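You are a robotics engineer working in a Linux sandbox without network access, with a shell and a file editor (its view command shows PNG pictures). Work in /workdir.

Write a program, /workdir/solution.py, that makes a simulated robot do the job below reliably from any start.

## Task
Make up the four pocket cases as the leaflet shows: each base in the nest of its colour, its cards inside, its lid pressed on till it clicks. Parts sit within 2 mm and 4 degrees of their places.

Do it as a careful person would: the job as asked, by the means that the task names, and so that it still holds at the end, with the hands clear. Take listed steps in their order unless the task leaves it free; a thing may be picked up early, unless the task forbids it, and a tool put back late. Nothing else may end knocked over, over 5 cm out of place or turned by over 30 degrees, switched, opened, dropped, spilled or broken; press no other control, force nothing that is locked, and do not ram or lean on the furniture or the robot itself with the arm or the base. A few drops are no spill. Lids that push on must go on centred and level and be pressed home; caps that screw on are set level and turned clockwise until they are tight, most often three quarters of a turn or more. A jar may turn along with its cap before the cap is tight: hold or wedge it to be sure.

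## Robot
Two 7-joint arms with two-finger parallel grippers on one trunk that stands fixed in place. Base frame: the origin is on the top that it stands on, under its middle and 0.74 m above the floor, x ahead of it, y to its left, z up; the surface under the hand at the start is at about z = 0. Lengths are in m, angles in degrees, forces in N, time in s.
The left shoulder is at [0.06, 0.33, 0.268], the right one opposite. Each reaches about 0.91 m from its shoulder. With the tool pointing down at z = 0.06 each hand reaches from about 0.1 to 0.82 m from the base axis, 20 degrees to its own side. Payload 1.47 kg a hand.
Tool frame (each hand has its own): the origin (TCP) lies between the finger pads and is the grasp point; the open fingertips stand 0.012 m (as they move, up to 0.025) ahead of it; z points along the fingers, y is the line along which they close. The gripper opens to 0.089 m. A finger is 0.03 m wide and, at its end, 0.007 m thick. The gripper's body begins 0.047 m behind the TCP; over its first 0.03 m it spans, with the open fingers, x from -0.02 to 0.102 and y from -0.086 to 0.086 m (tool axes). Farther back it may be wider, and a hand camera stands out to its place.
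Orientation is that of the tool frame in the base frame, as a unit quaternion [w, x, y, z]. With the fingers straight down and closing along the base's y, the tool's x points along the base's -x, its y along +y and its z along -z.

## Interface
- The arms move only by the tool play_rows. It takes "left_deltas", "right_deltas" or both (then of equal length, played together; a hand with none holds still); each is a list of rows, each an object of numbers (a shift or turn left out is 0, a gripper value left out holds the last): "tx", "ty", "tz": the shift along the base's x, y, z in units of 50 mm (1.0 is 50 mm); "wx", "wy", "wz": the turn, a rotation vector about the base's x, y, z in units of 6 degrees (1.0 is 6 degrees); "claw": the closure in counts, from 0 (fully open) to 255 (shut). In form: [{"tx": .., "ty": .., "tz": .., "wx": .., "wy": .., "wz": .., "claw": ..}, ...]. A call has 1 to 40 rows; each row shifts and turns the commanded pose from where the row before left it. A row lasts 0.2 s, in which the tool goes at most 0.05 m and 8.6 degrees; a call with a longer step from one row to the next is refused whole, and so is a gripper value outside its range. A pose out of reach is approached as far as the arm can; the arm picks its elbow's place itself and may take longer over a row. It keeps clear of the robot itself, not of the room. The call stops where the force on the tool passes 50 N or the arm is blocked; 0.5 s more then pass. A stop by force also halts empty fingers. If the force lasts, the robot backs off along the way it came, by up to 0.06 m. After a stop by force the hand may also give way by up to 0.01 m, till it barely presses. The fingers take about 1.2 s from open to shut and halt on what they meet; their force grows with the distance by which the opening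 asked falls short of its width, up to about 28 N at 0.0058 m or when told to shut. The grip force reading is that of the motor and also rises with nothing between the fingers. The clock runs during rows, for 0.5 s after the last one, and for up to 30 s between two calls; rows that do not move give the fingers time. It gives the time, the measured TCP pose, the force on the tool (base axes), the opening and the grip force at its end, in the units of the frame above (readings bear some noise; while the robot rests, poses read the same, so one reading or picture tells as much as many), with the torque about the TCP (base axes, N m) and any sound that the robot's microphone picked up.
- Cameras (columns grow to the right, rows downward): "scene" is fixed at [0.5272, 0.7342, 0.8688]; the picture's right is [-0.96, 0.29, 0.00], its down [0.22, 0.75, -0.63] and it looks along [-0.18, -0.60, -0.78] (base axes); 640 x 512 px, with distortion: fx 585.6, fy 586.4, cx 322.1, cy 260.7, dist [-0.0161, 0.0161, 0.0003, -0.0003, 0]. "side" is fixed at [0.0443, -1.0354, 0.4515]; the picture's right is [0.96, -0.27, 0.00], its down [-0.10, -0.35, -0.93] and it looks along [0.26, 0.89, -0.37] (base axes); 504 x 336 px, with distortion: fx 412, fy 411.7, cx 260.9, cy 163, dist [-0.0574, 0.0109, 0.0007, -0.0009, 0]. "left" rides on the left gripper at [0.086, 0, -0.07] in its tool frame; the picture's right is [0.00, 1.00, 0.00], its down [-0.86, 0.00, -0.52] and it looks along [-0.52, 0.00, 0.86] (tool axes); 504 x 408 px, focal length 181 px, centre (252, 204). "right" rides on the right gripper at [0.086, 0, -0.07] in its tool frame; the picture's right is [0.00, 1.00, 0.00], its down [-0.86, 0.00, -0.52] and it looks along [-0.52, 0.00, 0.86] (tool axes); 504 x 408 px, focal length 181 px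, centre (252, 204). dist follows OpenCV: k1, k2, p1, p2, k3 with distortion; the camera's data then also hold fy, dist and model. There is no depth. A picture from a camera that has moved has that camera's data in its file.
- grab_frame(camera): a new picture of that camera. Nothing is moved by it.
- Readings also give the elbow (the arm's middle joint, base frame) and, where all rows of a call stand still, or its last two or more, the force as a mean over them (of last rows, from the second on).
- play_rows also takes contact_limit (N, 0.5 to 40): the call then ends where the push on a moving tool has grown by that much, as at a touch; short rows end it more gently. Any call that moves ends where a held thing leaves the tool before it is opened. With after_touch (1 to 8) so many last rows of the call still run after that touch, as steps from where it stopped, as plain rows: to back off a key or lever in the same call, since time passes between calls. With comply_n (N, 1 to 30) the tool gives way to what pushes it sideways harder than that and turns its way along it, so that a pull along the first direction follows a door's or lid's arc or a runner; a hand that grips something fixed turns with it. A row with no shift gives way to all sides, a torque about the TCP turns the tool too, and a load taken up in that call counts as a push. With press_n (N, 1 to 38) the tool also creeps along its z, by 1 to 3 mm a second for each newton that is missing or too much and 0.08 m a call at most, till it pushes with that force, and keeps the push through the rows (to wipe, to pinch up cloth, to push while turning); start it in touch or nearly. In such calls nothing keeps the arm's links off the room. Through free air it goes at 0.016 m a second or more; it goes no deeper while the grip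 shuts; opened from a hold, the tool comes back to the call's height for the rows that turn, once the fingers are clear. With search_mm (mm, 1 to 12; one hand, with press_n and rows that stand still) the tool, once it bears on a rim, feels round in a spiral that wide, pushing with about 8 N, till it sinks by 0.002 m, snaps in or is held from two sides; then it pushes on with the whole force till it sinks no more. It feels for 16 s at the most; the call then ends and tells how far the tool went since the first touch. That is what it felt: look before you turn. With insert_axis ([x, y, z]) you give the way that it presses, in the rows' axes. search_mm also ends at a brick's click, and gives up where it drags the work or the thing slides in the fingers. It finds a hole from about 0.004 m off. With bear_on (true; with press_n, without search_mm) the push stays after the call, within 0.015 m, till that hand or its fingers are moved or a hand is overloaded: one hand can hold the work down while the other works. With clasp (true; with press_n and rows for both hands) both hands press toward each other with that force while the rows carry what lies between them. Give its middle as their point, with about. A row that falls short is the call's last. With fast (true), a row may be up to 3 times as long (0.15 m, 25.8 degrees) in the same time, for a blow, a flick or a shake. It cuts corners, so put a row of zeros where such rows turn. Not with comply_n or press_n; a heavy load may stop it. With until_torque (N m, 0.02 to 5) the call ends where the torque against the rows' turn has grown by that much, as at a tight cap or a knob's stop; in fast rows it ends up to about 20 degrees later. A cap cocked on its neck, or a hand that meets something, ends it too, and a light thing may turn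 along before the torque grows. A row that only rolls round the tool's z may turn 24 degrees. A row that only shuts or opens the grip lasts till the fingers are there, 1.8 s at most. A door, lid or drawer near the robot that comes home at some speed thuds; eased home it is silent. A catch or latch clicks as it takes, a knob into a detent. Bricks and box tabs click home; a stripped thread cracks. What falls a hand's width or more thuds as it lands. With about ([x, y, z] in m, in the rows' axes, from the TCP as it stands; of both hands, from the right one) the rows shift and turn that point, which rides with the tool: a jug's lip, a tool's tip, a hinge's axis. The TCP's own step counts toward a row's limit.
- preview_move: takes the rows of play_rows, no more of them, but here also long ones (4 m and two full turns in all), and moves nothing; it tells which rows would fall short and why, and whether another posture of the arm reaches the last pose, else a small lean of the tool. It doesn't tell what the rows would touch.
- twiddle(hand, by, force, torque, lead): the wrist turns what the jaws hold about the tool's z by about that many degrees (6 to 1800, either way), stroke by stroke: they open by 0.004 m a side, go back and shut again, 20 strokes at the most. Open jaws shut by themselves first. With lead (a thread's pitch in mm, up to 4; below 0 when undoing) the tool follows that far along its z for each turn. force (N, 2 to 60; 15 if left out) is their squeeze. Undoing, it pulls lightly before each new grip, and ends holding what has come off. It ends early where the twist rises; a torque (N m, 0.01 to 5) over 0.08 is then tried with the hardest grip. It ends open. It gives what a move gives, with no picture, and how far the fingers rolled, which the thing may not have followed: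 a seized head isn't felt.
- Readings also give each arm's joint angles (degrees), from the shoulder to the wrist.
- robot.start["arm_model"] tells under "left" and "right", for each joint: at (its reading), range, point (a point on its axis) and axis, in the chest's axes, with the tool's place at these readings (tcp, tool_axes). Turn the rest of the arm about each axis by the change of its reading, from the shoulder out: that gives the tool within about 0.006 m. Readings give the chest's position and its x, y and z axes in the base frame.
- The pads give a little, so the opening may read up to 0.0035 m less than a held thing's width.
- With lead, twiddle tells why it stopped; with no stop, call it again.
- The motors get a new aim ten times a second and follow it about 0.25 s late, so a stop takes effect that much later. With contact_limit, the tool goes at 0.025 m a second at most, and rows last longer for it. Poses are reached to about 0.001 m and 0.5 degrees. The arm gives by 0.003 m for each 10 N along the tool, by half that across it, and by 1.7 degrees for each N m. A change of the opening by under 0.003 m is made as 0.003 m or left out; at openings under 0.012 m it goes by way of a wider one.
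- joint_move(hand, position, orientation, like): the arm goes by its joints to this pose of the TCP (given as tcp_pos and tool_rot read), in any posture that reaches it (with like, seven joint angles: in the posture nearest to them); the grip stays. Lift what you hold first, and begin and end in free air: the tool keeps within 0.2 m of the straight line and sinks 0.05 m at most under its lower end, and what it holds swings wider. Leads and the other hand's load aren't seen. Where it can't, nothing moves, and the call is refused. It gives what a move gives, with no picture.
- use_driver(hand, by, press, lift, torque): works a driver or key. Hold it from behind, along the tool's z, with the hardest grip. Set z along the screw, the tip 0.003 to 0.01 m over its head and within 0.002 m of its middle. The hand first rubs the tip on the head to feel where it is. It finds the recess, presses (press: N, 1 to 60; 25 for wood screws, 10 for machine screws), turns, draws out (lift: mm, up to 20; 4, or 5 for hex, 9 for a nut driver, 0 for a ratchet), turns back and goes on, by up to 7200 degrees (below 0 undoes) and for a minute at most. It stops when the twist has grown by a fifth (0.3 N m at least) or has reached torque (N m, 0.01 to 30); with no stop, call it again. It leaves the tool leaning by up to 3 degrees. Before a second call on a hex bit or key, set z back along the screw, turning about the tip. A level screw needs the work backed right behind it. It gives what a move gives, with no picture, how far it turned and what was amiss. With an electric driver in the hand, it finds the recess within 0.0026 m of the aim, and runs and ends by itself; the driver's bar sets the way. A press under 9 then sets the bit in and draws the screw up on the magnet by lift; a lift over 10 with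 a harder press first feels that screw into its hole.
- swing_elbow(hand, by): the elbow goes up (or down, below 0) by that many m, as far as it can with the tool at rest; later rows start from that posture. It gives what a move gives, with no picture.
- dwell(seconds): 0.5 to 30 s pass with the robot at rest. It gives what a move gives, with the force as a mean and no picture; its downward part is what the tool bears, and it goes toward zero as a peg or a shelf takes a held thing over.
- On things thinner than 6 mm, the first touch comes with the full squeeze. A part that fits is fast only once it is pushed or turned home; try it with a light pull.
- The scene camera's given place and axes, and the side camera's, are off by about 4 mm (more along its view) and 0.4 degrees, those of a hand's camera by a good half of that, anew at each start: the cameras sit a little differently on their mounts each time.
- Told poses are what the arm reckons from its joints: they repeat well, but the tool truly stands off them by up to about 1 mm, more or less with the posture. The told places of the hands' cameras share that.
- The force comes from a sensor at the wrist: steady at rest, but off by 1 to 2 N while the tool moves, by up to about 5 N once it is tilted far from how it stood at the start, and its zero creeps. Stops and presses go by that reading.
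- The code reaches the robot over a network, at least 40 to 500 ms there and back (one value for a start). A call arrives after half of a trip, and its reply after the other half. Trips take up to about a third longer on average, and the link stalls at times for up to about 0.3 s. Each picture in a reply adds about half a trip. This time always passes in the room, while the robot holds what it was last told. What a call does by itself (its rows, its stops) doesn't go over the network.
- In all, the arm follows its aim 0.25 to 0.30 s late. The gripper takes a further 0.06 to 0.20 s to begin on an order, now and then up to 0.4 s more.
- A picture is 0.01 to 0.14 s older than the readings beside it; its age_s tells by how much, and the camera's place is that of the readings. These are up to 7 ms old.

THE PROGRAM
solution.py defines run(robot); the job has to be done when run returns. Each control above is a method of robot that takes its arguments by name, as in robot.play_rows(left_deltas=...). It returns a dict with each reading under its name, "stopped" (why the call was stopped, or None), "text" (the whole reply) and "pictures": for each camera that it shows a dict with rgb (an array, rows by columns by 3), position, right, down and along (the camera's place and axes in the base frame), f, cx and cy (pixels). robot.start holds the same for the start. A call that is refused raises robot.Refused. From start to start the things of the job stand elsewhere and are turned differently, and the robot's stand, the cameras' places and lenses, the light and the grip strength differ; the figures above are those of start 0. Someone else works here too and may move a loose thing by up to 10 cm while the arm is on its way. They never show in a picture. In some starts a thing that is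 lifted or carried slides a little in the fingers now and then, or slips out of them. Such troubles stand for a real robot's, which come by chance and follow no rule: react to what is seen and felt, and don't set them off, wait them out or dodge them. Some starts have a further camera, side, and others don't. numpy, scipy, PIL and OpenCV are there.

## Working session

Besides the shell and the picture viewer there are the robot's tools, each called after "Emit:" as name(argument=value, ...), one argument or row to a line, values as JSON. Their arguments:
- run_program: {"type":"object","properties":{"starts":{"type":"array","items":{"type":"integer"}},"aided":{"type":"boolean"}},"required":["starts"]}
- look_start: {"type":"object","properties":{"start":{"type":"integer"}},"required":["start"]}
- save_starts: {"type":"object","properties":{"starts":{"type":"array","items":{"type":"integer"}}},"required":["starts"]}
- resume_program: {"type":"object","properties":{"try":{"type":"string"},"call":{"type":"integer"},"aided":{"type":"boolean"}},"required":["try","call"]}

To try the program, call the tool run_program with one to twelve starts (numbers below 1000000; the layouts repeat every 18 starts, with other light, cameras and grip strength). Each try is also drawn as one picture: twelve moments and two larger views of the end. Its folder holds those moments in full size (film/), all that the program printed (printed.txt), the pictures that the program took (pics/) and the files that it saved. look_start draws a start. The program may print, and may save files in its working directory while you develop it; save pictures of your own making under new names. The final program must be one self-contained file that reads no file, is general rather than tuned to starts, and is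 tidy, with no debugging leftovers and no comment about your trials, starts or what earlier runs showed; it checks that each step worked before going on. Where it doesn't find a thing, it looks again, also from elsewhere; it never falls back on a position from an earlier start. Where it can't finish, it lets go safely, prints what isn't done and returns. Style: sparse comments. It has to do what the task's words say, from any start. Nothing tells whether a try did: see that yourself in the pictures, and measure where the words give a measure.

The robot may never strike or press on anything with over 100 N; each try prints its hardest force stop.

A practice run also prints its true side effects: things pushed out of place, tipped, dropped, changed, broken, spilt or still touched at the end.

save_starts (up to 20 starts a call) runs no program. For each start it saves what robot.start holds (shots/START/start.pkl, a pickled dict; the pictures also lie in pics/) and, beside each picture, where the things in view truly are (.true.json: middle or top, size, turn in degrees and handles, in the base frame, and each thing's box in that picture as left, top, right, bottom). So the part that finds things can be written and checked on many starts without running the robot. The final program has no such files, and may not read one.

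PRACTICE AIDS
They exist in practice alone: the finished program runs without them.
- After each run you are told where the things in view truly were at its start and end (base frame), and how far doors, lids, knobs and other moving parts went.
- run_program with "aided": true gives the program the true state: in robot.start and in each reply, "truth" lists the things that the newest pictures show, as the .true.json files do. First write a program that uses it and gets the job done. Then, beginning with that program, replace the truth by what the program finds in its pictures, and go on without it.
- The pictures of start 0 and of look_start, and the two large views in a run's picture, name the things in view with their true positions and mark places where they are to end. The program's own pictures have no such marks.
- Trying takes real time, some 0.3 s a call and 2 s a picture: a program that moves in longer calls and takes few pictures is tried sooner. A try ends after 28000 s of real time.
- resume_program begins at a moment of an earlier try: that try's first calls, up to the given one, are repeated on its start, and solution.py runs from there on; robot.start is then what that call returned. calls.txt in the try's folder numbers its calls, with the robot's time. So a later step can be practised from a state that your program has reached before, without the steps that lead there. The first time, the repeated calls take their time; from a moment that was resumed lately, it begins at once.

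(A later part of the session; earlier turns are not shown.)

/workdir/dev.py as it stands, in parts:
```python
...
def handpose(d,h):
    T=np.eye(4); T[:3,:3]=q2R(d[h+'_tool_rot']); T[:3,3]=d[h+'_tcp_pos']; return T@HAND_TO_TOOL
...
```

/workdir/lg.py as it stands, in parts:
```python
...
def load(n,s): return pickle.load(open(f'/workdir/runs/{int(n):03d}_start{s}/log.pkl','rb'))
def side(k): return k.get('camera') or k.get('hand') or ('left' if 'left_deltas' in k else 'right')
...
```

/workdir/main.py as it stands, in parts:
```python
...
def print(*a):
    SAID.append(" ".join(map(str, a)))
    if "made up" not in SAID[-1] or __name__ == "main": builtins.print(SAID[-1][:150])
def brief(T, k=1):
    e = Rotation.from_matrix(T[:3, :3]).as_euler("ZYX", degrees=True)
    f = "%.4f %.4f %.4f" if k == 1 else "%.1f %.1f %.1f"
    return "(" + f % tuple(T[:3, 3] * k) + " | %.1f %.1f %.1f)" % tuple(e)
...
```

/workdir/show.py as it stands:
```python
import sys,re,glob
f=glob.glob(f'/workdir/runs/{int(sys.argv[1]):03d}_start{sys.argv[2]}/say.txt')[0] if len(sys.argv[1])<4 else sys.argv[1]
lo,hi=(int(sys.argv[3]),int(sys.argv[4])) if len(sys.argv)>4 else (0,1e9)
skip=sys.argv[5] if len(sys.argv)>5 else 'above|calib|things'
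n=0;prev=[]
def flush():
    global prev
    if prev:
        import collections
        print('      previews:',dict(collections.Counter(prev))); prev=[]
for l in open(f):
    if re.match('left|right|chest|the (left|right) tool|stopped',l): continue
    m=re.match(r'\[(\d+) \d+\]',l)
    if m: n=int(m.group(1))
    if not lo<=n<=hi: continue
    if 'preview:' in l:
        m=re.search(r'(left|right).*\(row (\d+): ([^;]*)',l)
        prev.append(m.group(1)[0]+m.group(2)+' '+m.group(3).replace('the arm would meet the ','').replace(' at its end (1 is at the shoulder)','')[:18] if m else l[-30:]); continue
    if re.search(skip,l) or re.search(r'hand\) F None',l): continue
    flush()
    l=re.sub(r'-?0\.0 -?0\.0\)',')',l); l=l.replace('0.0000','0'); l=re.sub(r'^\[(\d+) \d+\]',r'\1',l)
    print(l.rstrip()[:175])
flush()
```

Emit:
run_program(
  starts=[37,38,39,43,44,47,49,50,51,53],
)

```text
start 37: the program ran to its end; ended at 479 s after 293 calls; force stops 0; side effects: none; picture: runs/014_start37/film.png
truly, at the start (base frame, m): red pocket case base middle [0.27, -0.186, 0.009], turned -88.0 degrees; white card pack middle [0.576, 0.298, 0.011], turned -142.0 degrees; blue pocket case base middle [0.144, 0.209, 0.009], turned -138.0 degrees; yellow card pack middle [0.398, -0.279, 0.011], turned -71.0 degrees; green pocket case base middle [0.437, 0.221, 0.009], turned -171.0 degrees; pink card pack middle [0.131, -0.194, 0.011], turned -146.0 degrees; black pocket case base middle [0.401, -0.13, 0.009], turned -101.0 degrees; teal card pack middle [0.312, 0.256, 0.011], turned -168.0 degrees; red pocket case lid middle [0.202, -0.418, 0.013], turned 136.0 degrees; blue pocket case lid middle [0.403, 0.417, 0.013], turned -161.0 degrees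; green pocket case lid middle [0.132, 0.458, 0.013], turned 36.0 degrees; black pocket case lid middle [0.405, -0.444, 0.013], turned -43.0 degrees; leaflet middle [0.633, -0.04, 0.133], turned -86.0 degrees
truly, at the end (base frame, m): red pocket case base middle [0.417, 0.103, 0.018], turned -90.0 degrees; white card pack middle [0.417, 0.103, 0.025], turned -90.0 degrees; blue pocket case base middle [0.417, -0.002, 0.018], turned -90.0 degrees; yellow card pack middle [0.418, -0.002, 0.025], turned -90.0 degrees; green pocket case base middle [0.293, 0.102, 0.018], turned 90.0 degrees; pink card pack middle [0.293, 0.102, 0.025], turned -90.0 degrees; black pocket case base middle [0.293, -0.001, 0.018], turned -90.0 degrees; teal card pack middle [0.293, -0.002, 0.025], turned -90.0 degrees; red pocket case lid middle [0.417, 0.103, 0.027], turned -90.0 degrees; blue pocket case lid middle [0.417, -0.002, 0.027], turned 90.0 degrees; green pocket case lid middle [0.293, 0.102, 0.027], turned -90.0 degrees; black pocket case lid middle [0.293, -0.001, 0.027], turned 90.0 degrees

start 38: the program ran to its end; ended at 517 s after 304 calls; force stops 0; side effects: none; picture: runs/014_start38/film.png
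truly, at the start (base frame, m): red pocket case base middle [0.114, -0.072, 0.009], turned -3.0 degrees; white card pack middle [0.372, 0.347, 0.011], turned -94.0 degrees; blue pocket case base middle [0.215, 0.229, 0.009], turned 88.0 degrees; yellow card pack middle [0.311, -0.297, 0.011], turned -111.0 degrees; green pocket case base middle [0.42, 0.225, 0.009], turned -122.0 degrees; pink card pack middle [0.215, -0.184, 0.011], turned 99.0 degrees; black pocket case base middle [0.407, -0.174, 0.009], turned -36.0 degrees; teal card pack middle [0.268, 0.352, 0.011], turned -159.0 degrees; red pocket case lid middle [0.22, -0.427, 0.013], turned -26.0 degrees; blue pocket case lid middle [0.346, 0.495, 0.013], turned 136.0 degrees; green pocket case lid middle [0.109, 0.448, 0.013], turned 122.0 degrees; black pocket case lid middle [0.374, -0.469, 0.013], turned 103.0 degrees; leaflet middle [0.609, 0.06, 0.133], turned -90.0 degrees
truly, at the end (base frame, m): red pocket case base middle [0.367, 0.102, 0.018], turned -90.0 degrees; white card pack middle [0.368, 0.103, 0.025], turned -90.0 degrees; blue pocket case base middle [0.367, -0.002, 0.018], turned 90.0 degrees; yellow card pack middle [0.367, -0.002, 0.025], turned -90.0 degrees; green pocket case base middle [0.243, 0.102, 0.018], turned -90.0 degrees; pink card pack middle [0.243, 0.101, 0.025], turned -90.0 degrees; black pocket case base middle [0.243, -0.001, 0.018], turned 90.0 degrees; teal card pack middle [0.243, -0.001, 0.025], turned -90.0 degrees; red pocket case lid middle [0.367, 0.102, 0.027], turned 90.0 degrees; blue pocket case lid middle [0.367, -0.002, 0.027], turned 90.0 degrees; green pocket case lid middle [0.243, 0.102, 0.027], turned 90.0 degrees; black pocket case lid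 middle [0.243, -0.001, 0.027], turned -90.0 degrees
teal card pack: it slipped out of the fingers
pink card pack: it slipped out of the fingers
yellow card pack: it slipped out of the fingers

start 39: the program ran to its end; ended at 770 s after 512 calls; force stops 0; side effects: none; picture: runs/014_start39/film.png
truly, at the start (base frame, m): red pocket case base middle [0.326, -0.177, 0.009], turned -88.0 degrees; white card pack middle [0.334, 0.583, 0.011], turned 10.0 degrees; blue pocket case base middle [0.274, 0.344, 0.009], turned 23.0 degrees; yellow card pack middle [0.067, -0.204, 0.011], turned 97.0 degrees; green pocket case base middle [0.429, 0.343, 0.009], turned -108.0 degrees; pink card pack middle [0.277, -0.282, 0.011], turned 165.0 degrees; black pocket case base middle [0.432, -0.055, 0.009], turned -80.0 degrees; teal card pack middle [0.176, 0.412, 0.011], turned 10.0 degrees; red pocket case lid middle [0.148, 0.058, 0.013], turned 22.0 degrees; blue pocket case lid middle [0.461, 0.637, 0.013], turned -107.0 degrees; green pocket case lid middle [0.194, 0.656, 0.013], turned 15.0 degrees; black pocket case lid middle [0.458, -0.196, 0.013], turned 118.0 degrees; leaflet middle [0.64, 0.071, 0.133], turned -92.0 degrees
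truly, at the end (base frame, m): red pocket case base middle [0.417, 0.201, 0.018], turned -90.0 degrees; white card pack middle [0.417, 0.202, 0.025], turned -90.0 degrees; blue pocket case base middle [0.38, 0.291, 0.017], turned -10.0 degrees; yellow card pack middle [0.067, -0.204, 0.011], turned 97.0 degrees; green pocket case base middle [0.293, 0.202, 0.018], turned -90.0 degrees; black pocket case base middle [0.293, 0.098, 0.018], turned -90.0 degrees; teal card pack middle [0.294, 0.098, 0.025], turned -90.0 degrees; red pocket case lid middle [0.417, 0.201, 0.027], turned 90.0 degrees; blue pocket case lid middle [0.461, 0.637, 0.013], turned -107.0 degrees; green pocket case lid middle [0.293, 0.202, 0.027], turned -90.0 degrees; black pocket case lid middle [0.293, 0.098, 0.027], turned 90.0 degrees
blue base: it slipped out of the fingers
blue base: it couldn't be approached
blue base: it couldn't be approached
blue base: it couldn't be approached
blue base: it couldn't be approached
blue base: it couldn't be approached
blue base: it couldn't be approached
blue base: it couldn't be approached
blue base: it couldn't be approached
red base: it didn't go in
The blue case still lacks its base, card pack, lid.

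start 43: the program ran to its end; ended at 536 s after 291 calls; force stops 0; side effects: none; picture: runs/014_start43/film.png
truly, at the start (base frame, m): red pocket case base middle [0.136, -0.009, 0.009], turned -155.0 degrees; white card pack middle [0.484, 0.509, 0.011], turned -71.0 degrees; blue pocket case base middle [0.26, 0.392, 0.009], turned 150.0 degrees; yellow card pack middle [0.358, -0.048, 0.011], turned -135.0 degrees; green pocket case base middle [0.403, 0.415, 0.009], turned -97.0 degrees; pink card pack middle [0.253, -0.101, 0.011], turned -23.0 degrees; black pocket case base middle [0.371, -0.173, 0.009], turned 4.0 degrees; teal card pack middle [0.118, 0.441, 0.011], turned -100.0 degrees; red pocket case lid middle [0.06, -0.14, 0.013], turned 124.0 degrees; blue pocket case lid middle [0.266, 0.519, 0.013], turned -108.0 degrees; green pocket case lid middle [0.16, 0.66, 0.013], turned -90.0 degrees; black pocket case lid middle [0.097, 0.12, 0.013], turned 161.0 degrees; leaflet middle [0.589, 0.215, 0.133], turned -93.0 degrees
truly, at the end (base frame, m): red pocket case base middle [0.367, 0.252, 0.018], turned -90.0 degrees; white card pack middle [0.367, 0.252, 0.025], turned -90.0 degrees; blue pocket case base middle [0.367, 0.148, 0.018], turned 90.0 degrees; yellow card pack middle [0.367, 0.147, 0.025], turned -90.0 degrees; green pocket case base middle [0.243, 0.252, 0.018], turned -90.0 degrees; pink card pack middle [0.243, 0.252, 0.025], turned -90.0 degrees; black pocket case base middle [0.243, 0.149, 0.018], turned 90.0 degrees; teal card pack middle [0.243, 0.149, 0.025], turned -90.0 degrees; red pocket case lid middle [0.367, 0.252, 0.027], turned -90.0 degrees; blue pocket case lid middle [0.367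, 0.148, 0.027], turned -90.0 degrees; green pocket case lid middle [0.243, 0.252, 0.027], turned 90.0 degrees; black pocket case lid middle [0.243, 0.149, 0.027], turned 90.0 degrees

start 44: the program ran to its end; ended at 528 s after 358 calls; force stops 0; side effects: none; picture: runs/014_start44/film.png
truly, at the start (base frame, m): red pocket case base middle [0.12, -0.096, 0.009], turned 96.0 degrees; white card pack middle [0.433, 0.445, 0.011], turned 169.0 degrees; blue pocket case base middle [0.215, 0.34, 0.009], turned 41.0 degrees; yellow card pack middle [0.356, -0.223, 0.011], turned 35.0 degrees; green pocket case base middle [0.362, 0.295, 0.009], turned -87.0 degrees; pink card pack middle [0.163, -0.198, 0.011], turned -98.0 degrees; black pocket case base middle [0.286, -0.088, 0.009], turned 18.0 degrees; teal card pack middle [0.019, 0.459, 0.011], turned -1.0 degrees; red pocket case lid middle [0.227, -0.338, 0.013], turned -133.0 degrees; blue pocket case lid middle [0.409, 0.554, 0.013], turned -91.0 degrees; green pocket case lid middle [0.21, 0.529, 0.013], turned 9.0 degrees; black pocket case lid middle [0.385, -0.392, 0.013], turned -37.0 degrees; leaflet middle [0.588, 0.078, 0.133], turned -95.0 degrees
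truly, at the end (base frame, m): red pocket case base middle [0.367, 0.153, 0.018], turned 90.0 degrees; white card pack middle [0.367, 0.153, 0.025], turned -90.0 degrees; blue pocket case base middle [0.367, 0.048, 0.018], turned -90.0 degrees; yellow card pack middle [0.368, 0.048, 0.025], turned -90.0 degrees; green pocket case base middle [0.243, 0.152, 0.018], turned -90.0 degrees; pink card pack middle [0.244, 0.151, 0.025], turned -90.0 degrees; black pocket case base middle [0.243, 0.049, 0.018], turned 90.0 degrees; red pocket case lid middle [0.367, 0.153, 0.027], turned -90.0 degrees; blue pocket case lid middle [0.367, 0.048, 0.027], turned -90.0 degrees; green pocket case lid middle [0.243, 0.152, 0.027], turned -90.0 degrees; black pocket case lid middle [0.243, 0.049, 0.027], turned 90.0 degrees
blue base: the fingers didn't shut on it
blue base: the fingers didn't shut on it
blue lid: it has shifted in the fingers

start 47: the program ran to its end; ended at 545 s after 385 calls; force stops 0; side effects: none; picture: runs/014_start47/film.png
truly, at the start (base frame, m): red pocket case base middle [0.112, -0.009, 0.009], turned -176.0 degrees; white card pack middle [0.45, 0.399, 0.011], turned 75.0 degrees; blue pocket case base middle [0.187, 0.248, 0.009], turned 171.0 degrees; yellow card pack middle [0.319, -0.259, 0.011], turned -103.0 degrees; green pocket case base middle [0.36, 0.229, 0.009], turned 75.0 degrees; pink card pack middle [0.036, -0.204, 0.011], turned 57.0 degrees; black pocket case base middle [0.309, -0.156, 0.009], turned -180.0 degrees; teal card pack middle [0.188, 0.372, 0.011], turned -114.0 degrees; red pocket case lid middle [0.205, -0.367, 0.013], turned 25.0 degrees; blue pocket case lid middle [0.421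, 0.537, 0.013], turned -22.0 degrees; green pocket case lid middle [0.234, 0.511, 0.013], turned -173.0 degrees; black pocket case lid middle [0.341, -0.424, 0.013], turned -6.0 degrees; leaflet middle [0.59, 0.071, 0.133], turned -86.0 degrees
truly, at the end (base frame, m): red pocket case base middle [0.367, 0.102, 0.018], turned -90.0 degrees; white card pack middle [0.367, 0.102, 0.026], turned -90.0 degrees; blue pocket case base middle [0.368, -0.002, 0.018], turned 90.0 degrees; yellow card pack middle [0.367, -0.003, 0.025], turned -90.0 degrees; green pocket case base middle [0.243, 0.102, 0.018], turned 90.0 degrees; pink card pack middle [0.244, 0.101, 0.025], turned -90.0 degrees; black pocket case base middle [0.243, -0.002, 0.018], turned -90.0 degrees; teal card pack middle [0.243, -0.002, 0.025], turned -90.0 degrees; red pocket case lid middle [0.205, -0.367, 0.013], turned 25.0 degrees; blue pocket case lid middle [0.368, -0.002, 0.027], turned -90.0 degrees; green pocket case lid middle [0.243, 0.102, 0.027], turned 90.0 degrees; black pocket case lid middle [0.243, -0.002, 0.027], turned 90.0 degrees
blue base: it didn't go in
pink card pack: it slipped out of the fingers
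red lid: neither hand can take it
red lid: neither hand can take it
red lid: neither hand can take it
red lid: neither hand can take it
red lid: neither hand can take it
red lid: neither hand can take it
red lid: neither hand can take it
red lid: neither hand can take it
red lid: neither hand can take it
black lid: it has shifted in the fingers
The red case still lacks its lid.

start 49: the program ran to its end; ended at 411 s after 272 calls; force stops 0; side effects: none; picture: runs/014_start49/film.png
truly, at the start (base frame, m): red pocket case base middle [0.472, -0.391, 0.009], turned 121.0 degrees; white card pack middle [0.289, 0.125, 0.011], turned 112.0 degrees; blue pocket case base middle [0.191, -0.186, 0.009], turned 124.0 degrees; yellow card pack middle [0.769, -0.263, 0.011], turned 138.0 degrees; green pocket case base middle [0.327, 0.003, 0.009], turned 149.0 degrees; pink card pack middle [0.371, -0.501, 0.011], turned -134.0 degrees; black pocket case base middle [0.61, -0.333, 0.009], turned 61.0 degrees; teal card pack middle [0.18, 0.023, 0.011], turned -24.0 degrees; red pocket case lid middle [0.516, -0.55, 0.013], turned 163.0 degrees; blue pocket case lid middle [0.163, 0.194, 0.013], turned -1.0 degrees; green pocket case lid middle [0.0, 0.125, 0.013], turned 131.0 degrees; black pocket case lid middle [0.724, -0.466, 0.013], turned 40.0 degrees; leaflet middle [0.616, 0.0, 0.133], turned -41.0 degrees
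truly, at the end (base frame, m): red pocket case base middle [0.436, -0.128, 0.018], turned 135.0 degrees; white card pack middle [0.436, -0.129, 0.025], turned -45.0 degrees; blue pocket case base middle [0.509, -0.202, 0.018], turned 135.0 degrees; yellow card pack middle [0.509, -0.201, 0.025], turned -45.0 degrees; green pocket case base middle [0.348, -0.216, 0.018], turned 135.0 degrees; pink card pack middle [0.348, -0.216, 0.025], turned -45.0 degrees; black pocket case base middle [0.421, -0.289, 0.018], turned 135.0 degrees; teal card pack middle [0.421, -0.289, 0.025], turned -45.0 degrees; red pocket case lid middle [0.436, -0.128, 0.027], turned 135.0 degrees; blue pocket case lid middle [0.509, -0.202, 0.027], turned -45.0 degrees; green pocket case lid middle [0.348, -0.216, 0.027], turned 135.0 degrees; black pocket case lid middle [0.421, -0.289, 0.027], turned 135.0 degrees; leaflet middle [0.616, 0.0, 0.133], turned -41.0 degrees

start 50: the program ran to its end; ended at 652 s after 445 calls; force stops 0; side effects: none; picture: runs/014_start50/film.png
truly, at the start (base frame, m): red pocket case base middle [0.201, -0.324, 0.009], turned -27.0 degrees; white card pack middle [0.459, 0.193, 0.011], turned -53.0 degrees; blue pocket case base middle [0.258, 0.064, 0.009], turned 97.0 degrees; yellow card pack middle [0.481, -0.436, 0.011], turned -22.0 degrees; green pocket case base middle [0.392, 0.071, 0.009], turned 112.0 degrees; pink card pack middle [0.145, -0.462, 0.011], turned -156.0 degrees; black pocket case base middle [0.326, -0.374, 0.009], turned -145.0 degrees; teal card pack middle [0.095, 0.035, 0.011], turned -174.0 degrees; red pocket case lid middle [0.283, -0.54, 0.013], turned 135.0 degrees; blue pocket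 case lid middle [0.393, 0.34, 0.013], turned -41.0 degrees; green pocket case lid middle [0.225, 0.237, 0.013], turned -18.0 degrees; black pocket case lid middle [0.581, -0.544, 0.013], turned -98.0 degrees; leaflet middle [0.62, -0.136, 0.133], turned -100.0 degrees
truly, at the end (base frame, m): red pocket case base middle [0.2, -0.327, 0.009], turned -28.0 degrees; white card pack middle [0.459, 0.193, 0.011], turned -53.0 degrees; blue pocket case base middle [0.418, -0.202, 0.018], turned 90.0 degrees; yellow card pack middle [0.417, -0.203, 0.025], turned -90.0 degrees; green pocket case base middle [0.294, -0.097, 0.018], turned 90.0 degrees; pink card pack middle [0.293, -0.098, 0.025], turned -90.0 degrees; black pocket case base middle [0.294, -0.201, 0.018], turned -90.0 degrees; teal card pack middle [0.293, -0.201, 0.025], turned -90.0 degrees; red pocket case lid middle [0.284, -0.54, 0.013], turned 136.0 degrees; blue pocket case lid middle [0.418, -0.202, 0.027], turned -90.0 degrees; green pocket case lid middle [0.294, -0.097, 0.027], turned -90.0 degrees; black pocket case lid middle [0.294, -0.201, 0.027], turned -90.0 degrees
red base: the fingers didn't shut on it
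red base: the fingers didn't shut on it
red base: the fingers didn't shut on it
red base: the fingers didn't shut on it
red base: the fingers didn't shut on it
red base: the fingers didn't shut on it
red base: the fingers didn't shut on it
red base: the fingers didn't shut on it
red base: the fingers didn't shut on it
teal card pack: it has shifted in the fingers
black lid: it didn't go in
green lid: it slipped out of the fingers
green lid: it slipped out of the fingers
green lid: the fingers didn't shut on it
The red case still lacks its base, card pack, lid.

start 51: the program ran to its end; ended at 489 s after 345 calls; force stops 0; side effects: none; picture: runs/014_start51/film.png
truly, at the start (base frame, m): red pocket case base middle [0.096, -0.217, 0.009], turned -78.0 degrees; white card pack middle [0.407, 0.257, 0.011], turned -82.0 degrees; blue pocket case base middle [0.169, 0.087, 0.009], turned -90.0 degrees; yellow card pack middle [0.457, -0.26, 0.011], turned 2.0 degrees; green pocket case base middle [0.411, 0.144, 0.009], turned 29.0 degrees; pink card pack middle [0.252, -0.384, 0.011], turned -178.0 degrees; black pocket case base middle [0.232, -0.245, 0.009], turned -169.0 degrees; teal card pack middle [0.193, 0.24, 0.011], turned -78.0 degrees; red pocket case lid middle [0.174, -0.548, 0.013], turned 104.0 degrees; blue pocket case lid middle [0.444, 0.407, 0.013], turned 26.0 degrees; green pocket case lid middle [0.187, 0.383, 0.013], turned 31.0 degrees; black pocket case lid middle [0.53, -0.462, 0.013], turned 173.0 degrees; leaflet middle [0.646, -0.092, 0.133], turned -87.0 degrees
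truly, at the end (base frame, m): red pocket case base middle [0.417, 0.002, 0.018], turned -90.0 degrees; white card pack middle [0.418, 0.002, 0.025], turned -90.0 degrees; blue pocket case base middle [0.417, -0.102, 0.018], turned -90.0 degrees; yellow card pack middle [0.418, -0.102, 0.025], turned -90.0 degrees; green pocket case base middle [0.293, 0.002, 0.018], turned 90.0 degrees; pink card pack middle [0.294, 0.001, 0.025], turned -90.0 degrees; black pocket case base middle [0.293, -0.102, 0.018], turned -90.0 degrees; teal card pack middle [0.294, -0.101, 0.025], turned -90.0 degrees; red pocket case lid middle [0.417, 0.002, 0.027], turned -90.0 degrees; blue pocket case lid middle [0.417, -0.102, 0.027], turned -90.0 degrees; green pocket case lid middle [0.293, 0.002, 0.027], turned -90.0 degrees; black pocket case lid middle [0.293, -0.102, 0.027], turned -90.0 degrees
red base: the fingers didn't shut on it
red base: the fingers didn't shut on it

start 53: the program ran to its end; ended at 1059 s after 736 calls; force stops 0; side effects: none; picture: runs/014_start53/film.png
truly, at the start (base frame, m): red pocket case base middle [0.224, -0.436, 0.009], turned 179.0 degrees; white card pack middle [0.268, 0.25, 0.011], turned -103.0 degrees; blue pocket case base middle [0.099, -0.181, 0.009], turned 133.0 degrees; yellow card pack middle [0.308, -0.577, 0.011], turned 37.0 degrees; green pocket case base middle [0.385, -0.049, 0.009], turned -136.0 degrees; pink card pack middle [0.103, -0.469, 0.011], turned -134.0 degrees; black pocket case base middle [0.41, -0.475, 0.009], turned -92.0 degrees; teal card pack middle [0.126, 0.031, 0.011], turned 145.0 degrees; red pocket case lid middle [0.239, -0.73, 0.013], turned -16.0 degrees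; blue pocket case lid middle [0.422, 0.243, 0.013], turned 19.0 degrees; green pocket case lid middle [0.252, 0.147, 0.013], turned -89.0 degrees; black pocket case lid middle [0.485, -0.582, 0.013], turned 114.0 degrees; leaflet middle [0.627, -0.139, 0.133], turned -97.0 degrees
truly, at the end (base frame, m): red pocket case base middle [0.417, -0.198, 0.018], turned -90.0 degrees; white card pack middle [0.418, -0.198, 0.025], turned -90.0 degrees; blue pocket case base middle [0.417, -0.302, 0.018], turned -90.0 degrees; yellow card pack middle [0.418, -0.302, 0.025], turned -90.0 degrees; green pocket case base middle [0.293, -0.198, 0.018], turned 90.0 degrees; pink card pack middle [0.312, -0.321, 0.025], turned -103.0 degrees; black pocket case base middle [0.403, -0.399, 0.017], turned -36.0 degrees; teal card pack middle [0.126, 0.031, 0.011], turned 145.0 degrees; red pocket case lid middle [0.417, -0.198, 0.027], turned 90.0 degrees; blue pocket case lid middle [0.417, -0.302, 0.027], turned -90.0 degrees; green pocket case lid middle [0.252, 0.147, 0.013], turned -89.0 degrees; black pocket case lid middle [0.485, -0.582, 0.013], turned 114.0 degrees; green card pocket middle [0.248, 1.078, 0.025], turned -10.0 degrees
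black base: it slipped out of the fingers
black base: it couldn't be approached
black base: it couldn't be approached
black base: the fingers didn't shut on it
black base: the fingers didn't shut on it
black base: the fingers didn't shut on it
black base: the fingers didn't shut on it
black base: the fingers didn't shut on it
black base: the fingers didn't shut on it
pink card pack: it slipped out of the fingers
pink card pack: it wasn't found
blue lid: it has shifted in the fingers
The green case still lacks its card pack, lid.
The black case still lacks its base, card pack, lid.
```

```bash
cd /workdir && grep -n "slipped\|shifted\|didn't\|couldn't\|neither\|wasn't" runs/014_start*/say.txt | awk -F: '{print $1":"$2": "$3":"$4}' | uniq -f1 -c | sed 's/runs.014_//; s/.say.txt//' | head -60; python3 show.py 14 50 20 110 | head -70
```

```text
      1 start38:55: teal card pack: it slipped out of the fingers
      1 start38:72: pink card pack: it slipped out of the fingers
      1 start38:83: yellow card pack: it slipped out of the fingers
      1 start39:15: blue base: it slipped out of the fingers
      8 start39:28: blue base: it couldn't be approached
      1 start39:144: red base: it didn't go in
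      2 start44:13: blue base: the fingers didn't shut on it
      1 start44:114: blue lid: it has shifted in the fingers
      1 start47:70: blue base: it didn't go in
      1 start47:109: pink card pack: it slipped out of the fingers
      9 start47:131: red lid: neither hand can take it
      1 start47:168: black lid: it has shifted in the fingers
      9 start50:12: red base: the fingers didn't shut on it
      1 start50:90: teal card pack: it has shifted in the fingers
      1 start50:139: black lid: it didn't go in
      2 start50:154: green lid: it slipped out of the fingers
      1 start50:165: green lid: the fingers didn't shut on it
      2 start51:13: red base: the fingers didn't shut on it
      1 start53:25: black base: it slipped out of the fingers
      2 start53:61: black base: it couldn't be approached
      6 start53:107: black base: the fingers didn't shut on it
      1 start53:146: pink card pack: it slipped out of the fingers
      1 start53:196: pink card pack: it wasn't found
      1 start53:228: blue lid: it has shifted in the fingers
30 lookout right [ 75.     0.42   0.24 270.  ] 12
30 == base red
31 plan right (0.2000 -0.3228 0 | -116.5 ) grip (-10.9 0.0 29.3 | 180.0 3) 0.075 turn None ev -2.1 w 1.3 [32.53  0.24 30.98]
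35 plan right (0.1993 -0.3248 -0 | -118.7 ) grip (-10.9 0.0 29.3 | 180.0 3) 0.075 turn None ev -5.0 w 3.0 [31.12  0.24 30.2 ]
red base: the fingers didn't shut on it
41 == base red
45 plan right (0.2829 -0.5392 0.0001 | -134.4 ) grip (0.0 0.0 29.3 | 180.0 ) 0.075 turn 0 ev 4.5 w 2.1 [-43.18   0.31  88.75]
red base: the fingers didn't shut on it
52 == base red
56 plan right (0.2040 -0.3504 -0.0002 | -117.1 ) grip (-10.9 0.0 29.3 | 180.0 3) 0.075 turn None ev 996.6 w 1.6 [25.81  0.23 37.08]
61 plan right (0.2017 -0.3259 -0.0001 | -117.4 ) grip (0.1 0.0 29.3 | 180.0 3) 0.075 turn None ev 994.1 w 2.7 [29.8   0.23 32.82]
red base: the fingers didn't shut on it
67 == base red
71 plan right (0.2029 -0.3273 -0.0001 | -118.0 ) grip (-10.9 0.0 29.3 | 180.0 3) 0.075 turn None ev 997.2 w 3.0 [30.5   0.24 31.49]
74 plan right (0.2033 -0.3267 -0 | -118.3 ) grip (-10.9 0.0 29.3 | 180.0 3) 0.075 turn None ev 993.0 w 3.7 [30.42  0.24 31.24]
red base: the fingers didn't shut on it
79 == base red
83 plan right (0.2028 -0.3272 0 | -118.3 ) grip (-10.9 0.0 29.3 | 180.0 3) 0.075 turn None ev 993.7 w 4.2 [30.39  0.24 31.29]
86 plan right (0.2046 -0.3281 0 | -118.5 ) grip (-10.9 0.0 29.3 | 180.0 3) 0.075 turn None ev 991.0 w 3.0 [29.92  0.24 31.6 ]
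red base: the fingers didn't shut on it
91 == base red
95 plan right (0.2035 -0.3290 -0.0001 | -118.6 ) grip (-10.9 0.0 29.3 | 180.0 3) 0.075 turn None ev 993.6 w 4.3 [29.79  0.24 31.59]
98 plan right (0.2039 -0.3285 -0 | -121.0 ) grip (-10.9 0.0 29.3 | 180.0 3) 0.075 turn None ev 991.0 w 2.8 [28.67  0.24 30.28]
red base: the fingers didn't shut on it
103 == base red
107 plan right (0.2016 -0.3285 -0.0002 | -118.4 ) grip (-10.9 0.0 29.3 | 180.0 3) 0.075 turn None ev 993.1 w 4.3 [30.24  0.24 31.4 ]
110 plan right (0.2015 -0.3285 -0.0001 | -118.4 ) grip (-10.9 0.0 29.3 | 180.0 3) 0.075 turn None ev 986.5 w 4.2 [30.24  0.24 31.38]
red base: the fingers didn't shut on it
```

```bash
cd /workdir && cat > gr.py <<'E'
from lg import *
n=sys.argv[1]
for s in map(int,sys.argv[2:]):
    st,L=load(n,s)
    for i,(nm,k,o) in enumerate(L,1):
        if nm=='play_rows' and not isinstance(o,str):
            h=side(k); rows=k[h+'_deltas']
            if len(rows)==1 and rows[0].get('claw')==255 and o[h+'_opening']>.01:
                T=handpose(o,h)
                print(s,i,h,'op %.4f'%o[h+'_opening'],'gf',o[h+'_grasp_force'],brief(T),o[h+'_ft_force'],o.get('stopped'))
E
python3 gr.py 14 50 | head -12;  python3 gr.py 14 51 | head -5; python3 gr.py 14 44 | head -5; python3 gr.py 14 53 | head -16; grep -h "in hand" runs/014_start*/say.txt | awk '{print $5}' | sort | uniq -c | awk '{printf "%s:%s ",$2,$1}'
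```

```text
50 41 right op 0.0592 gf 25.5 (0.2050 -0.3151 0.0290 | 62.9 30.0 0.3) [-0.8, 0.0, 1.0] None
50 52 right op 0.0596 gf 26.7 (0.2889 -0.5352 0.0294 | 45.6 0.2 -0.1) [-0.3, -0.2, 0.1] None
50 67 right op 0.0592 gf 25.8 (0.2016 -0.3262 0.0294 | 62.6 30.1 0.1) [-0.9, 0.1, 1.0] None
50 79 right op 0.0592 gf 26.8 (0.2081 -0.3176 0.0295 | 62.0 30.0 0.0) [-0.6, 0.1, 0.5] None
50 91 right op 0.0592 gf 26.3 (0.2089 -0.3187 0.0296 | 61.5 29.9 0.0) [-0.7, 0.0, 0.6] None
50 103 right op 0.0592 gf 25.9 (0.2079 -0.3181 0.0290 | 61.3 29.8 -0.1) [-0.5, -0.2, 0.9] None
50 116 right op 0.0592 gf 26.3 (0.2065 -0.3190 0.0290 | 61.5 30.1 -0.0) [-0.8, 0.1, 1.0] None
50 129 right op 0.0592 gf 26.0 (0.2046 -0.3177 0.0295 | 61.8 30.0 -0.1) [-0.5, -0.1, 0.8] None
50 142 right op 0.0592 gf 25.8 (0.2048 -0.3184 0.0291 | 61.7 30.0 -0.2) [-0.8, 0.1, 0.7] None
50 153 right op 0.0547 gf 26.9 (0.3261 -0.3743 0.0294 | 125.5 -0.2 0.1) [-0.4, -0.3, 0.0] None
50 169 right op 0.0547 gf 25.8 (0.2582 0.0637 0.0300 | -173.6 0.0 0.0) [-0.8, -0.9, 2.3] None
50 183 right op 0.0547 gf 25.9 (0.3929 0.0709 0.0292 | -158.9 0.0 -0.1) [-0.3, -0.1, 0.0] None
51 41 right op 0.0592 gf 27.5 (0.1071 -0.2145 0.0295 | 12.1 30.1 0.1) [0.4, -0.4, 0.3] None
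51 51 right op 0.0592 gf 28.0 (0.1695 -0.5497 0.0297 | -167.0 0.0 -0.1) [-0.2, -0.1, 0.3] None
51 64 right op 0.0548 gf 28.5 (0.1078 -0.2142 0.0313 | 11.6 29.8 0.0) [-0.5, -2.0, 8.2] None
51 80 right op 0.0548 gf 27.7 (0.1501 -0.1198 0.0294 | -0.0 0.2 -0.1) [0.0, -0.3, 0.0] None
51 109 left op 0.0548 gf 27.8 (0.2324 -0.2445 0.0286 | 102.1 0.3 -0.1) [-0.3, -0.4, -0.1] None
44 49 left op 0.0589 gf 27.8 (0.2190 0.3360 0.0283 | 130.9 -15.0 0.0) [0.1, -0.1, 0.3] None
44 60 left op 0.0592 gf 27.3 (0.4017 0.5537 0.0289 | 178.5 0.2 0.1) [-0.3, 0.2, 0.3] None
44 73 left op 0.0547 gf 26.8 (0.2195 0.3357 0.0297 | 131.2 -14.8 0.0) [0.1, 0.8, 3.1] None
44 89 left op 0.0547 gf 27.2 (0.2700 0.4195 0.0291 | 119.5 -0.1 0.2) [-0.4, 0.1, 0.6] None
44 103 left op 0.0547 gf 27.3 (0.3619 0.2963 0.0292 | -178.3 -0.1 -0.0) [-0.1, 0.0, 0.4] None
53 45 right op 0.0547 gf 26.9 (0.0575 -0.1314 0.0288 | 43.8 0.0 0.3) [0.1, 0.1, 0.5] None
53 61 right op 0.0547 gf 27.1 (0.2247 -0.4361 0.0291 | 88.5 -0.2 0.1) [0.1, 0.2, 0.6] None
53 79 right op 0.0547 gf 28.0 (0.4101 -0.4751 0.0292 | 178.4 0.1 -0.2) [-0.1, 0.1, 0.6] None
53 301 right op 0.0604 gf 27.2 (0.3597 -0.3780 0.0354 | -160.5 0.2 -0.9) [-5.6, 3.7, 16.8] None
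53 310 right op 0.0597 gf 27.2 (0.4860 -0.5820 0.0299 | -155.6 0.2 -0.1) [-0.2, 0.1, 0.5] None
53 322 right op 0.0689 gf 24.8 (0.3706 -0.3771 0.0338 | -144.9 0.1 -0.1) [-2.3, -3.2, 10.0] None
53 334 right op 0.0627 gf 23.2 (0.3867 -0.3823 0.0347 | -149.4 0.1 -0.8) [-4.9, 2.9, 14.3] None
53 349 right op 0.0653 gf 27.1 (0.3916 -0.3859 0.0343 | -138.5 0.1 -0.7) [-5.8, -0.1, 14.8] None
53 361 right op 0.0592 gf 26.1 (0.4015 -0.3857 0.0354 | -124.0 0.4 -1.0) [-7.3, 3.3, 16.9] None
53 370 right op 0.0547 gf 27.6 (0.3865 -0.0478 0.0296 | -46.1 0.1 -0.0) [-0.3, 0.2, 0.4] None
53 389 right op 0.0500 gf 27.1 (0.1152 -0.4809 0.0298 | 136.0 -15.1 -0.1) [-0.6, 0.2, 0.4] None
53 404 right op 0.0500 gf 26.8 (0.1510 -0.5409 0.0375 | 120.3 -0.1 -0.2) [-0.4, 0.1, 0.5] None
53 616 left op 0.0500 gf 26.9 (0.2679 0.2499 0.0371 | 166.6 0.0 0.1) [-0.3, -0.4, 0.6] None
53 637 right op 0.0500 gf 27.3 (0.3081 -0.5769 0.0374 | 127.3 -0.1 0.2) [-0.3, 0.6, 0.5] None
53 655 right op 0.0500 gf 27.7 (0.2709 -0.5410 0.0368 | -90.0 -0.1 -0.1) [-0.2, 0.0, 0.2] None
53 676 right op 0.0592 gf 27.2 (0.2401 -0.7306 0.0290 | 74.2 -0.2 0.1) [0.0, 0.2, 0.6] None
0.0499:9 0.0500:33 0.0501:11 0.0547:22 0.0548:13 0.0549:11 0.0551:1 0.0563:1 0.0590:3 0.0591:9 0.0592:21 0.0596:10 0.0597:1 0.0598:1 
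```

```bash
cd /workdir && for s in 38 39 47 50 53; do echo "--- $s"; grep -B4 -A4 "slipped" runs/014_start$s/say.txt | cut -c1-260; done | head -120; python3 - <<'E'
import json,glob
f=sorted(glob.glob('/workdir/shots/0/pics/*scene*.true.json') or glob.glob('/workdir/shots/0/*/*.true.json'))[0]
d=json.load(open(f)); print(f); print(json.dumps(d)[:1200])
E
```

```text
--- 38
[104 184] == card pack black
[105 184] plan left (0.2685 0.3519 0.0000 | -69.4 0.0 0.0) grip (0.0 0.0 37.1 | 0.0 0.0 0.0) 0.066 turn 0 ev 0.0 w 1.8 [  5.99   0.21 284.58]
[112 196]   in hand 0.0500 (0.2 -0.0 0.1 | -0.1 -0.0 -0.0) sup 0.91 sc 0.78
[113 200]     left stopped in row 17 (left hand): the held thing left the tool; the commanded pose is now the measured one None [0.347  0.2499 0.0898] [0.0, 0.1, -0.3]
teal card pack: it slipped out of the fingers
[113 200] == card pack black
[115 200] plan left (0.3484 0.2611 0.0000 | -157.9 -0.0 -0.0) grip (0.0 0.0 37.1 | 0.0 0.0 0.0) 0.066 turn 0 ev 0.0 w 2.5 [-13.44   0.3  215.5 ]
[121 208]   in hand 0.0500 (0.7 -0.0 0.2 | -0.2 0.0 -0.0) sup 0.96 sc 0.70
[123 216]   hover jig (0.4 0.0 0.1 | 0.0 0.0 0.0) sup 0.95 part sup 0.96
--
[142 247] == card pack green
[143 247] plan left (0.2140 -0.1837 0.0000 | -171.9 -0.0 0.0) grip (0.0 0.0 37.1 | 0.0 0.0 0.0) 0.066 turn 0 ev 0.0 w 2.1 [-73.32   0.54 261.44]
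[151 258]   in hand 0.0500 (0.8 -0.1 -0.5 | -0.1 0.2 -0.1) sup 0.92 sc 0.70
[152 262]     left stopped in row 10 (left hand): the held thing left the tool; the commanded pose is now the measured one None [ 0.2429 -0.0958  0.1054] [-0.4, -0.2, 0.1]
pink card pack: it slipped out of the fingers
[152 262] == card pack green
[154 262] plan left (0.2369 -0.1131 0.0002 | 142.0 -0.0 0.0) grip (0.0 0.0 37.1 | 0.0 0.0 0.0) 0.066 turn 0 ev 0.0 w 3.3 [-68.23   0.48 210.2 ]
[160 270]   in hand 0.0500 (-0.3 -0.1 0.1 | -0.1 0.0 -0.2) sup 0.96 sc 0.73
[162 276]   hover jig (-0.1 -0.3 -0.0 | -0.0 -0.0 0.0) sup 0.96 part sup 0.98
--
[167 284] == card pack blue
[171 293] plan right (0.3110 -0.2984 0.0000 | -20.9 0.0 -0.0) grip (0.0 0.0 37.1 | 0.0 0.0 0.0) 0.066 turn 0 ev 0.0 w 2.7 [  7.19   0.25 331.94]
[178 305]   in hand 0.0500 (1.0 0.0 -0.2 | -0.0 -0.1 -0.1) sup 0.94 sc 0.62
[179 307]     right stopped in row 9 (right hand): the held thing left the tool; the commanded pose is now the measured one None [ 0.3771 -0.1509  0.0897] [0.4, -0.1, -0.8]
yellow card pack: it slipped out of the fingers
[179 307] == card pack blue
[181 307] plan right (0.3608 -0.2238 -0.0001 | -14.7 0.0 -0.0) grip (0.0 0.0 37.1 | 0.0 0.0 0.0) 0.066 turn 0 ev 0.0 w 4.8 [ 19.44   0.32 325.89]
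[187 316]   in hand 0.0500 (0.0 -0.0 0.0 | -0.0 0.0 -0.3) sup 0.96 sc 0.65
[189 319]   hover jig (-0.3 0.5 -0.1 | 0.0 -0.0 0.0) sup 0.94 part sup 0.95
--- 39
[42 86] == base blue
[43 86] plan left (0.2735 0.3432 -0.0000 | -66.9 -0.0 -0.0) grip (0.0 0.0 29.3 | 180.0 0.0 0.0) 0.075 turn 180 ev -2.8 w 1.6 [  3.55   0.21 109.6 ]
[51 98]   in hand 0.0547 (-0.0 -0.1 -0.5 | 0.0 -0.2 -0.3) sup 0.95 sc 0.73
[52 102]     left stopped in row 12 (left hand): the held thing left the tool; the commanded pose is now the measured one None [0.3896 0.2475 0.0746] [-0.1, 0.1, -0.2]
blue base: it slipped out of the fingers
[52 102] == base blue
[54 102] plan left (0.4663 0.5949 0.0000 | -118.3 -0.0 0.0) grip (22.0 0.0 29.3 | 0.0 0.0 0.0) 0.075 turn None ev -0.0 w 0.8 [ 31.81   0.47 209.89]
[59 113] lookout left [ 50.     0.55   0.24 225.  ] 13
[62 117] lookout left [ 25.     0.55   0.24 225.  ] 11
--- 47
[225 325] plan left (0.0361 -0.2044 -0.0000 | 146.6 -0.0 0.0) grip (16.8 -0.0 29.3 | 180.0 -15.0 0.0) 0.066 turn None ev 0.0 w 5.3 [-100.56    0.5    67.15]
[232 333]   in hand 0.0501 (0.1 -0.1 -0.5 | 0.1 -0.1 -0.0) sup 0.91 sc 0.67
[232 333] == card pack green
[234 335]     left stopped in row 6 (left hand): the held thing left the tool; the commanded pose is now the measured one None [ 0.1476 -0.1642  0.0751] [0.2, -0.1, -0.1]
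pink card pack: it slipped out of the fingers
[234 335] == card pack green
[236 335] plan left (0.0628 -0.1926 0.0002 | 141.4 -0.0 0.0) grip (5.8 -0.0 29.3 | 180.0 -15.0 0.0) 0.066 turn None ev 0.0 w 4.4 [-96.16   0.48  57.52]
[241 340] plan left (0.0631 -0.1924 0.0001 | 141.4 0.0 0.0) grip (5.8 -0.0 29.3 | 180.0 -15.0 0.0) 0.066 turn None ev 0.0 w 5.8 [-96.13   0.48  57.5 ]
[248 348]   in hand 0.0501 (-0.4 -0.1 -0.3 | 0.1 -0.1 -0.2) sup 0.90 sc 0.61
--- 50
[349 506] == lid green
[350 506] plan right (0.2237 0.2380 0.0001 | 72.3 -0.0 0.0) grip (0.0 0.0 29.0 | 180.0 0.0 0.0) 0.074 turn 0 ev 1.9 w 1.3 [ 73.93   0.59 178.39]
[358 517]   in hand 0.0596 (-0.2 0.1 0.1 | -0.1 0.1 -0.3) sup 0.84 sc 0.67
[359 521]     right stopped in row 12 (right hand): the held thing left the tool; the commanded pose is now the measured one None [ 0.2989 -0.0673  0.0895] [-0.9, 0.4, 0.0]
green lid: it slipped out of the fingers
[359 521] == lid green
[361 521] plan right (0.2982 0.0131 0.0003 | -155.8 -0.0 -0.0) grip (0.0 0.0 29.0 | 0.0 0.0 0.0) 0.074 turn 180 ev 4.4 w 3.9 [ 55.23   0.42 149.  ]
[367 530]   in hand 0.0592 (0.1 -0.0 -0.0 | 0.0 -0.1 0.0) sup 0.69 sc 0.67
[368 533]     right stopped in row 7 (right hand): the held thing left the tool; the commanded pose is now the measured one None [ 0.2926 -0.098   0.0832] [-1.0, 0.1, -0.2]
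green lid: it slipped out of the fingers
[368 533] == lid green
[370 533] plan right (0.2811 -0.0113 -0.0001 | -4.4 -0.0 -0.0) grip (0.0 0.0 29.0 | 160.0 0.0 0.0) 0.089 turn None ev 1.6 w 3.1 [ 55.25   0.39 100.4 ]
[373 536] plan right (0.2810 -0.0111 -0.0000 | -6.4 -0.0 -0.0) grip (0.0 0.0 29.0 | 160.0 0.0 0.0) 0.089 turn None ev 2.3 w 2.2 [55.28  0.39 98.34]
[376 539] plan right (0.2825 -0.0145 -0.0000 | -4.0 0.0 0.0) grip (-33.0 0.0 29.0 | 160.0 0.0 0.0) 0.089 turn None ev 3.1 w 2.6 [59.19  0.37 96.76]
--- 53
[71 132] == base black
[72 132] plan right (0.3929 -0.4748 -0.0001 | -2.1 0.0 -0.0) grip (0.0 0.0 29.3 | 180.0 0.0 0.0) 0.075 turn 0 ev -0.3 w 1.1 [-23.51   0.36 201.43]
[80 142]   in hand 0.0547 (0.2 -0.2 0.2 | 0.2 0.1 -0.1) sup 0.67 sc 0.61
[81 145]     right stopped in row 9 (right hand): the held thing left the tool; the commanded pose is now the measured one None [ 0.3179 -0.3     0.0748] [-0.5, 0.0, 0.3]
black base: it slipped out of the fingers
[81 145] == base black
[85 148] lookout right [  0.     0.42   0.24 225.  ] 10
[86 148] plan right (0.3810 -0.3792 0.0000 | 173.1 -0.0 -0.0) grip (22.0 0.0 29.3 | 20.0 0.0 0.0) 0.089 turn None ev 0.0 w 0.5 [ -8.85   0.3  201.92]
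[91 154] lookout right [  0.     0.28   0.24 270.  ] 10
--
[394 544]   set down (0.1503 -0.5398 -0.0000 | -59.7 0.2 0.1)
[398 547] plan right (0.1507 -0.5404 0.0001 | -59.7 -0.0 -0.0) grip (0.0 0.0 37.1 | 180.0 0.0 0.0) 0.066 turn 0 ev 0.0 w 5.6 [-66.68   0.23 186.97]
[405 554]   in hand 0.0500 (-0.3 -0.1 -0.6 | 0.1 -0.0 -0.1) sup 0.92 sc 0.71
[406 558]     right stopped in row 13 (right hand): the held thing left the tool; the commanded pose is now the measured one None [ 0.3162 -0.2545  0.0903] [-0.2, 0.6, -0.5]
pink card pack: it slipped out of the fingers
[406 558] == card pack green
[411 562] lookout right [25.    0.28  0.24 90.  ] 9
[414 565] lookout right [ 0.    0.28  0.24 45.  ] 8
[419 574] lookout right [ 75.     0.28   0.24 135.  ] 8
/workdir/shots/0/pics/000_scene.true.json
{"time_s": 0.0, "things": [{"name": "red pocket case base", "centre": [0.146, -0.161, 0.009], "size": [0.059, 0.099, 0.017], "yaw": -124.0, "tilt": 0, "foot_top_z": [0.0, 0.017], "box": [348, 145, 399, 176]}, {"name": "white card pack", "centre": [0.271, 0.457, 0.011], "size": [0.05, 0.09, 0.022], "yaw": 65.0, "tilt": 0, "foot_top_z": [0.0, 0.022], "box": [404, 416, 466, 462]}, {"name": "blue pocket case base", "centre": [0.086, 0.192, 0.009], "size": [0.059, 0.099, 0.017], "yaw": 13.0, "tilt": 0, "foot_top_z": [0.0, 0.017], "box": [440, 252, 498, 305]}, {"name": "yellow card pack", "centre": [0.464, -0.26, 0.011], "size": [0.05, 0.09, 0.022], "yaw": -66.0, "tilt": 0, "foot_top_z": [0.0, 0.022], "box": [197, 143, 233, 177]}, {"name": "green pocket case base", "centre": [0.159, 0.057, 0.009], "size": [0.059, 0.099, 0.017], "yaw": 57.0, "tilt": 0, "foot_top_z": [0.0, 0.017], "box": [378, 216, 432, 252]}, {"name": "pink card pack", "centre": [0.231, -0.361, 0.011], "size": [0.05, 0.09, 0.022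], "yaw": 118.0, "tilt": 0, "foot_top_z": [0.0, 0.022], "box": [289, 95, 332, 128]}, {"name": "black pocket case base", "centre": [0.318, -0.255, 0.009], "size": [0.059, 0.099, 0.017], "yaw": -104.
```

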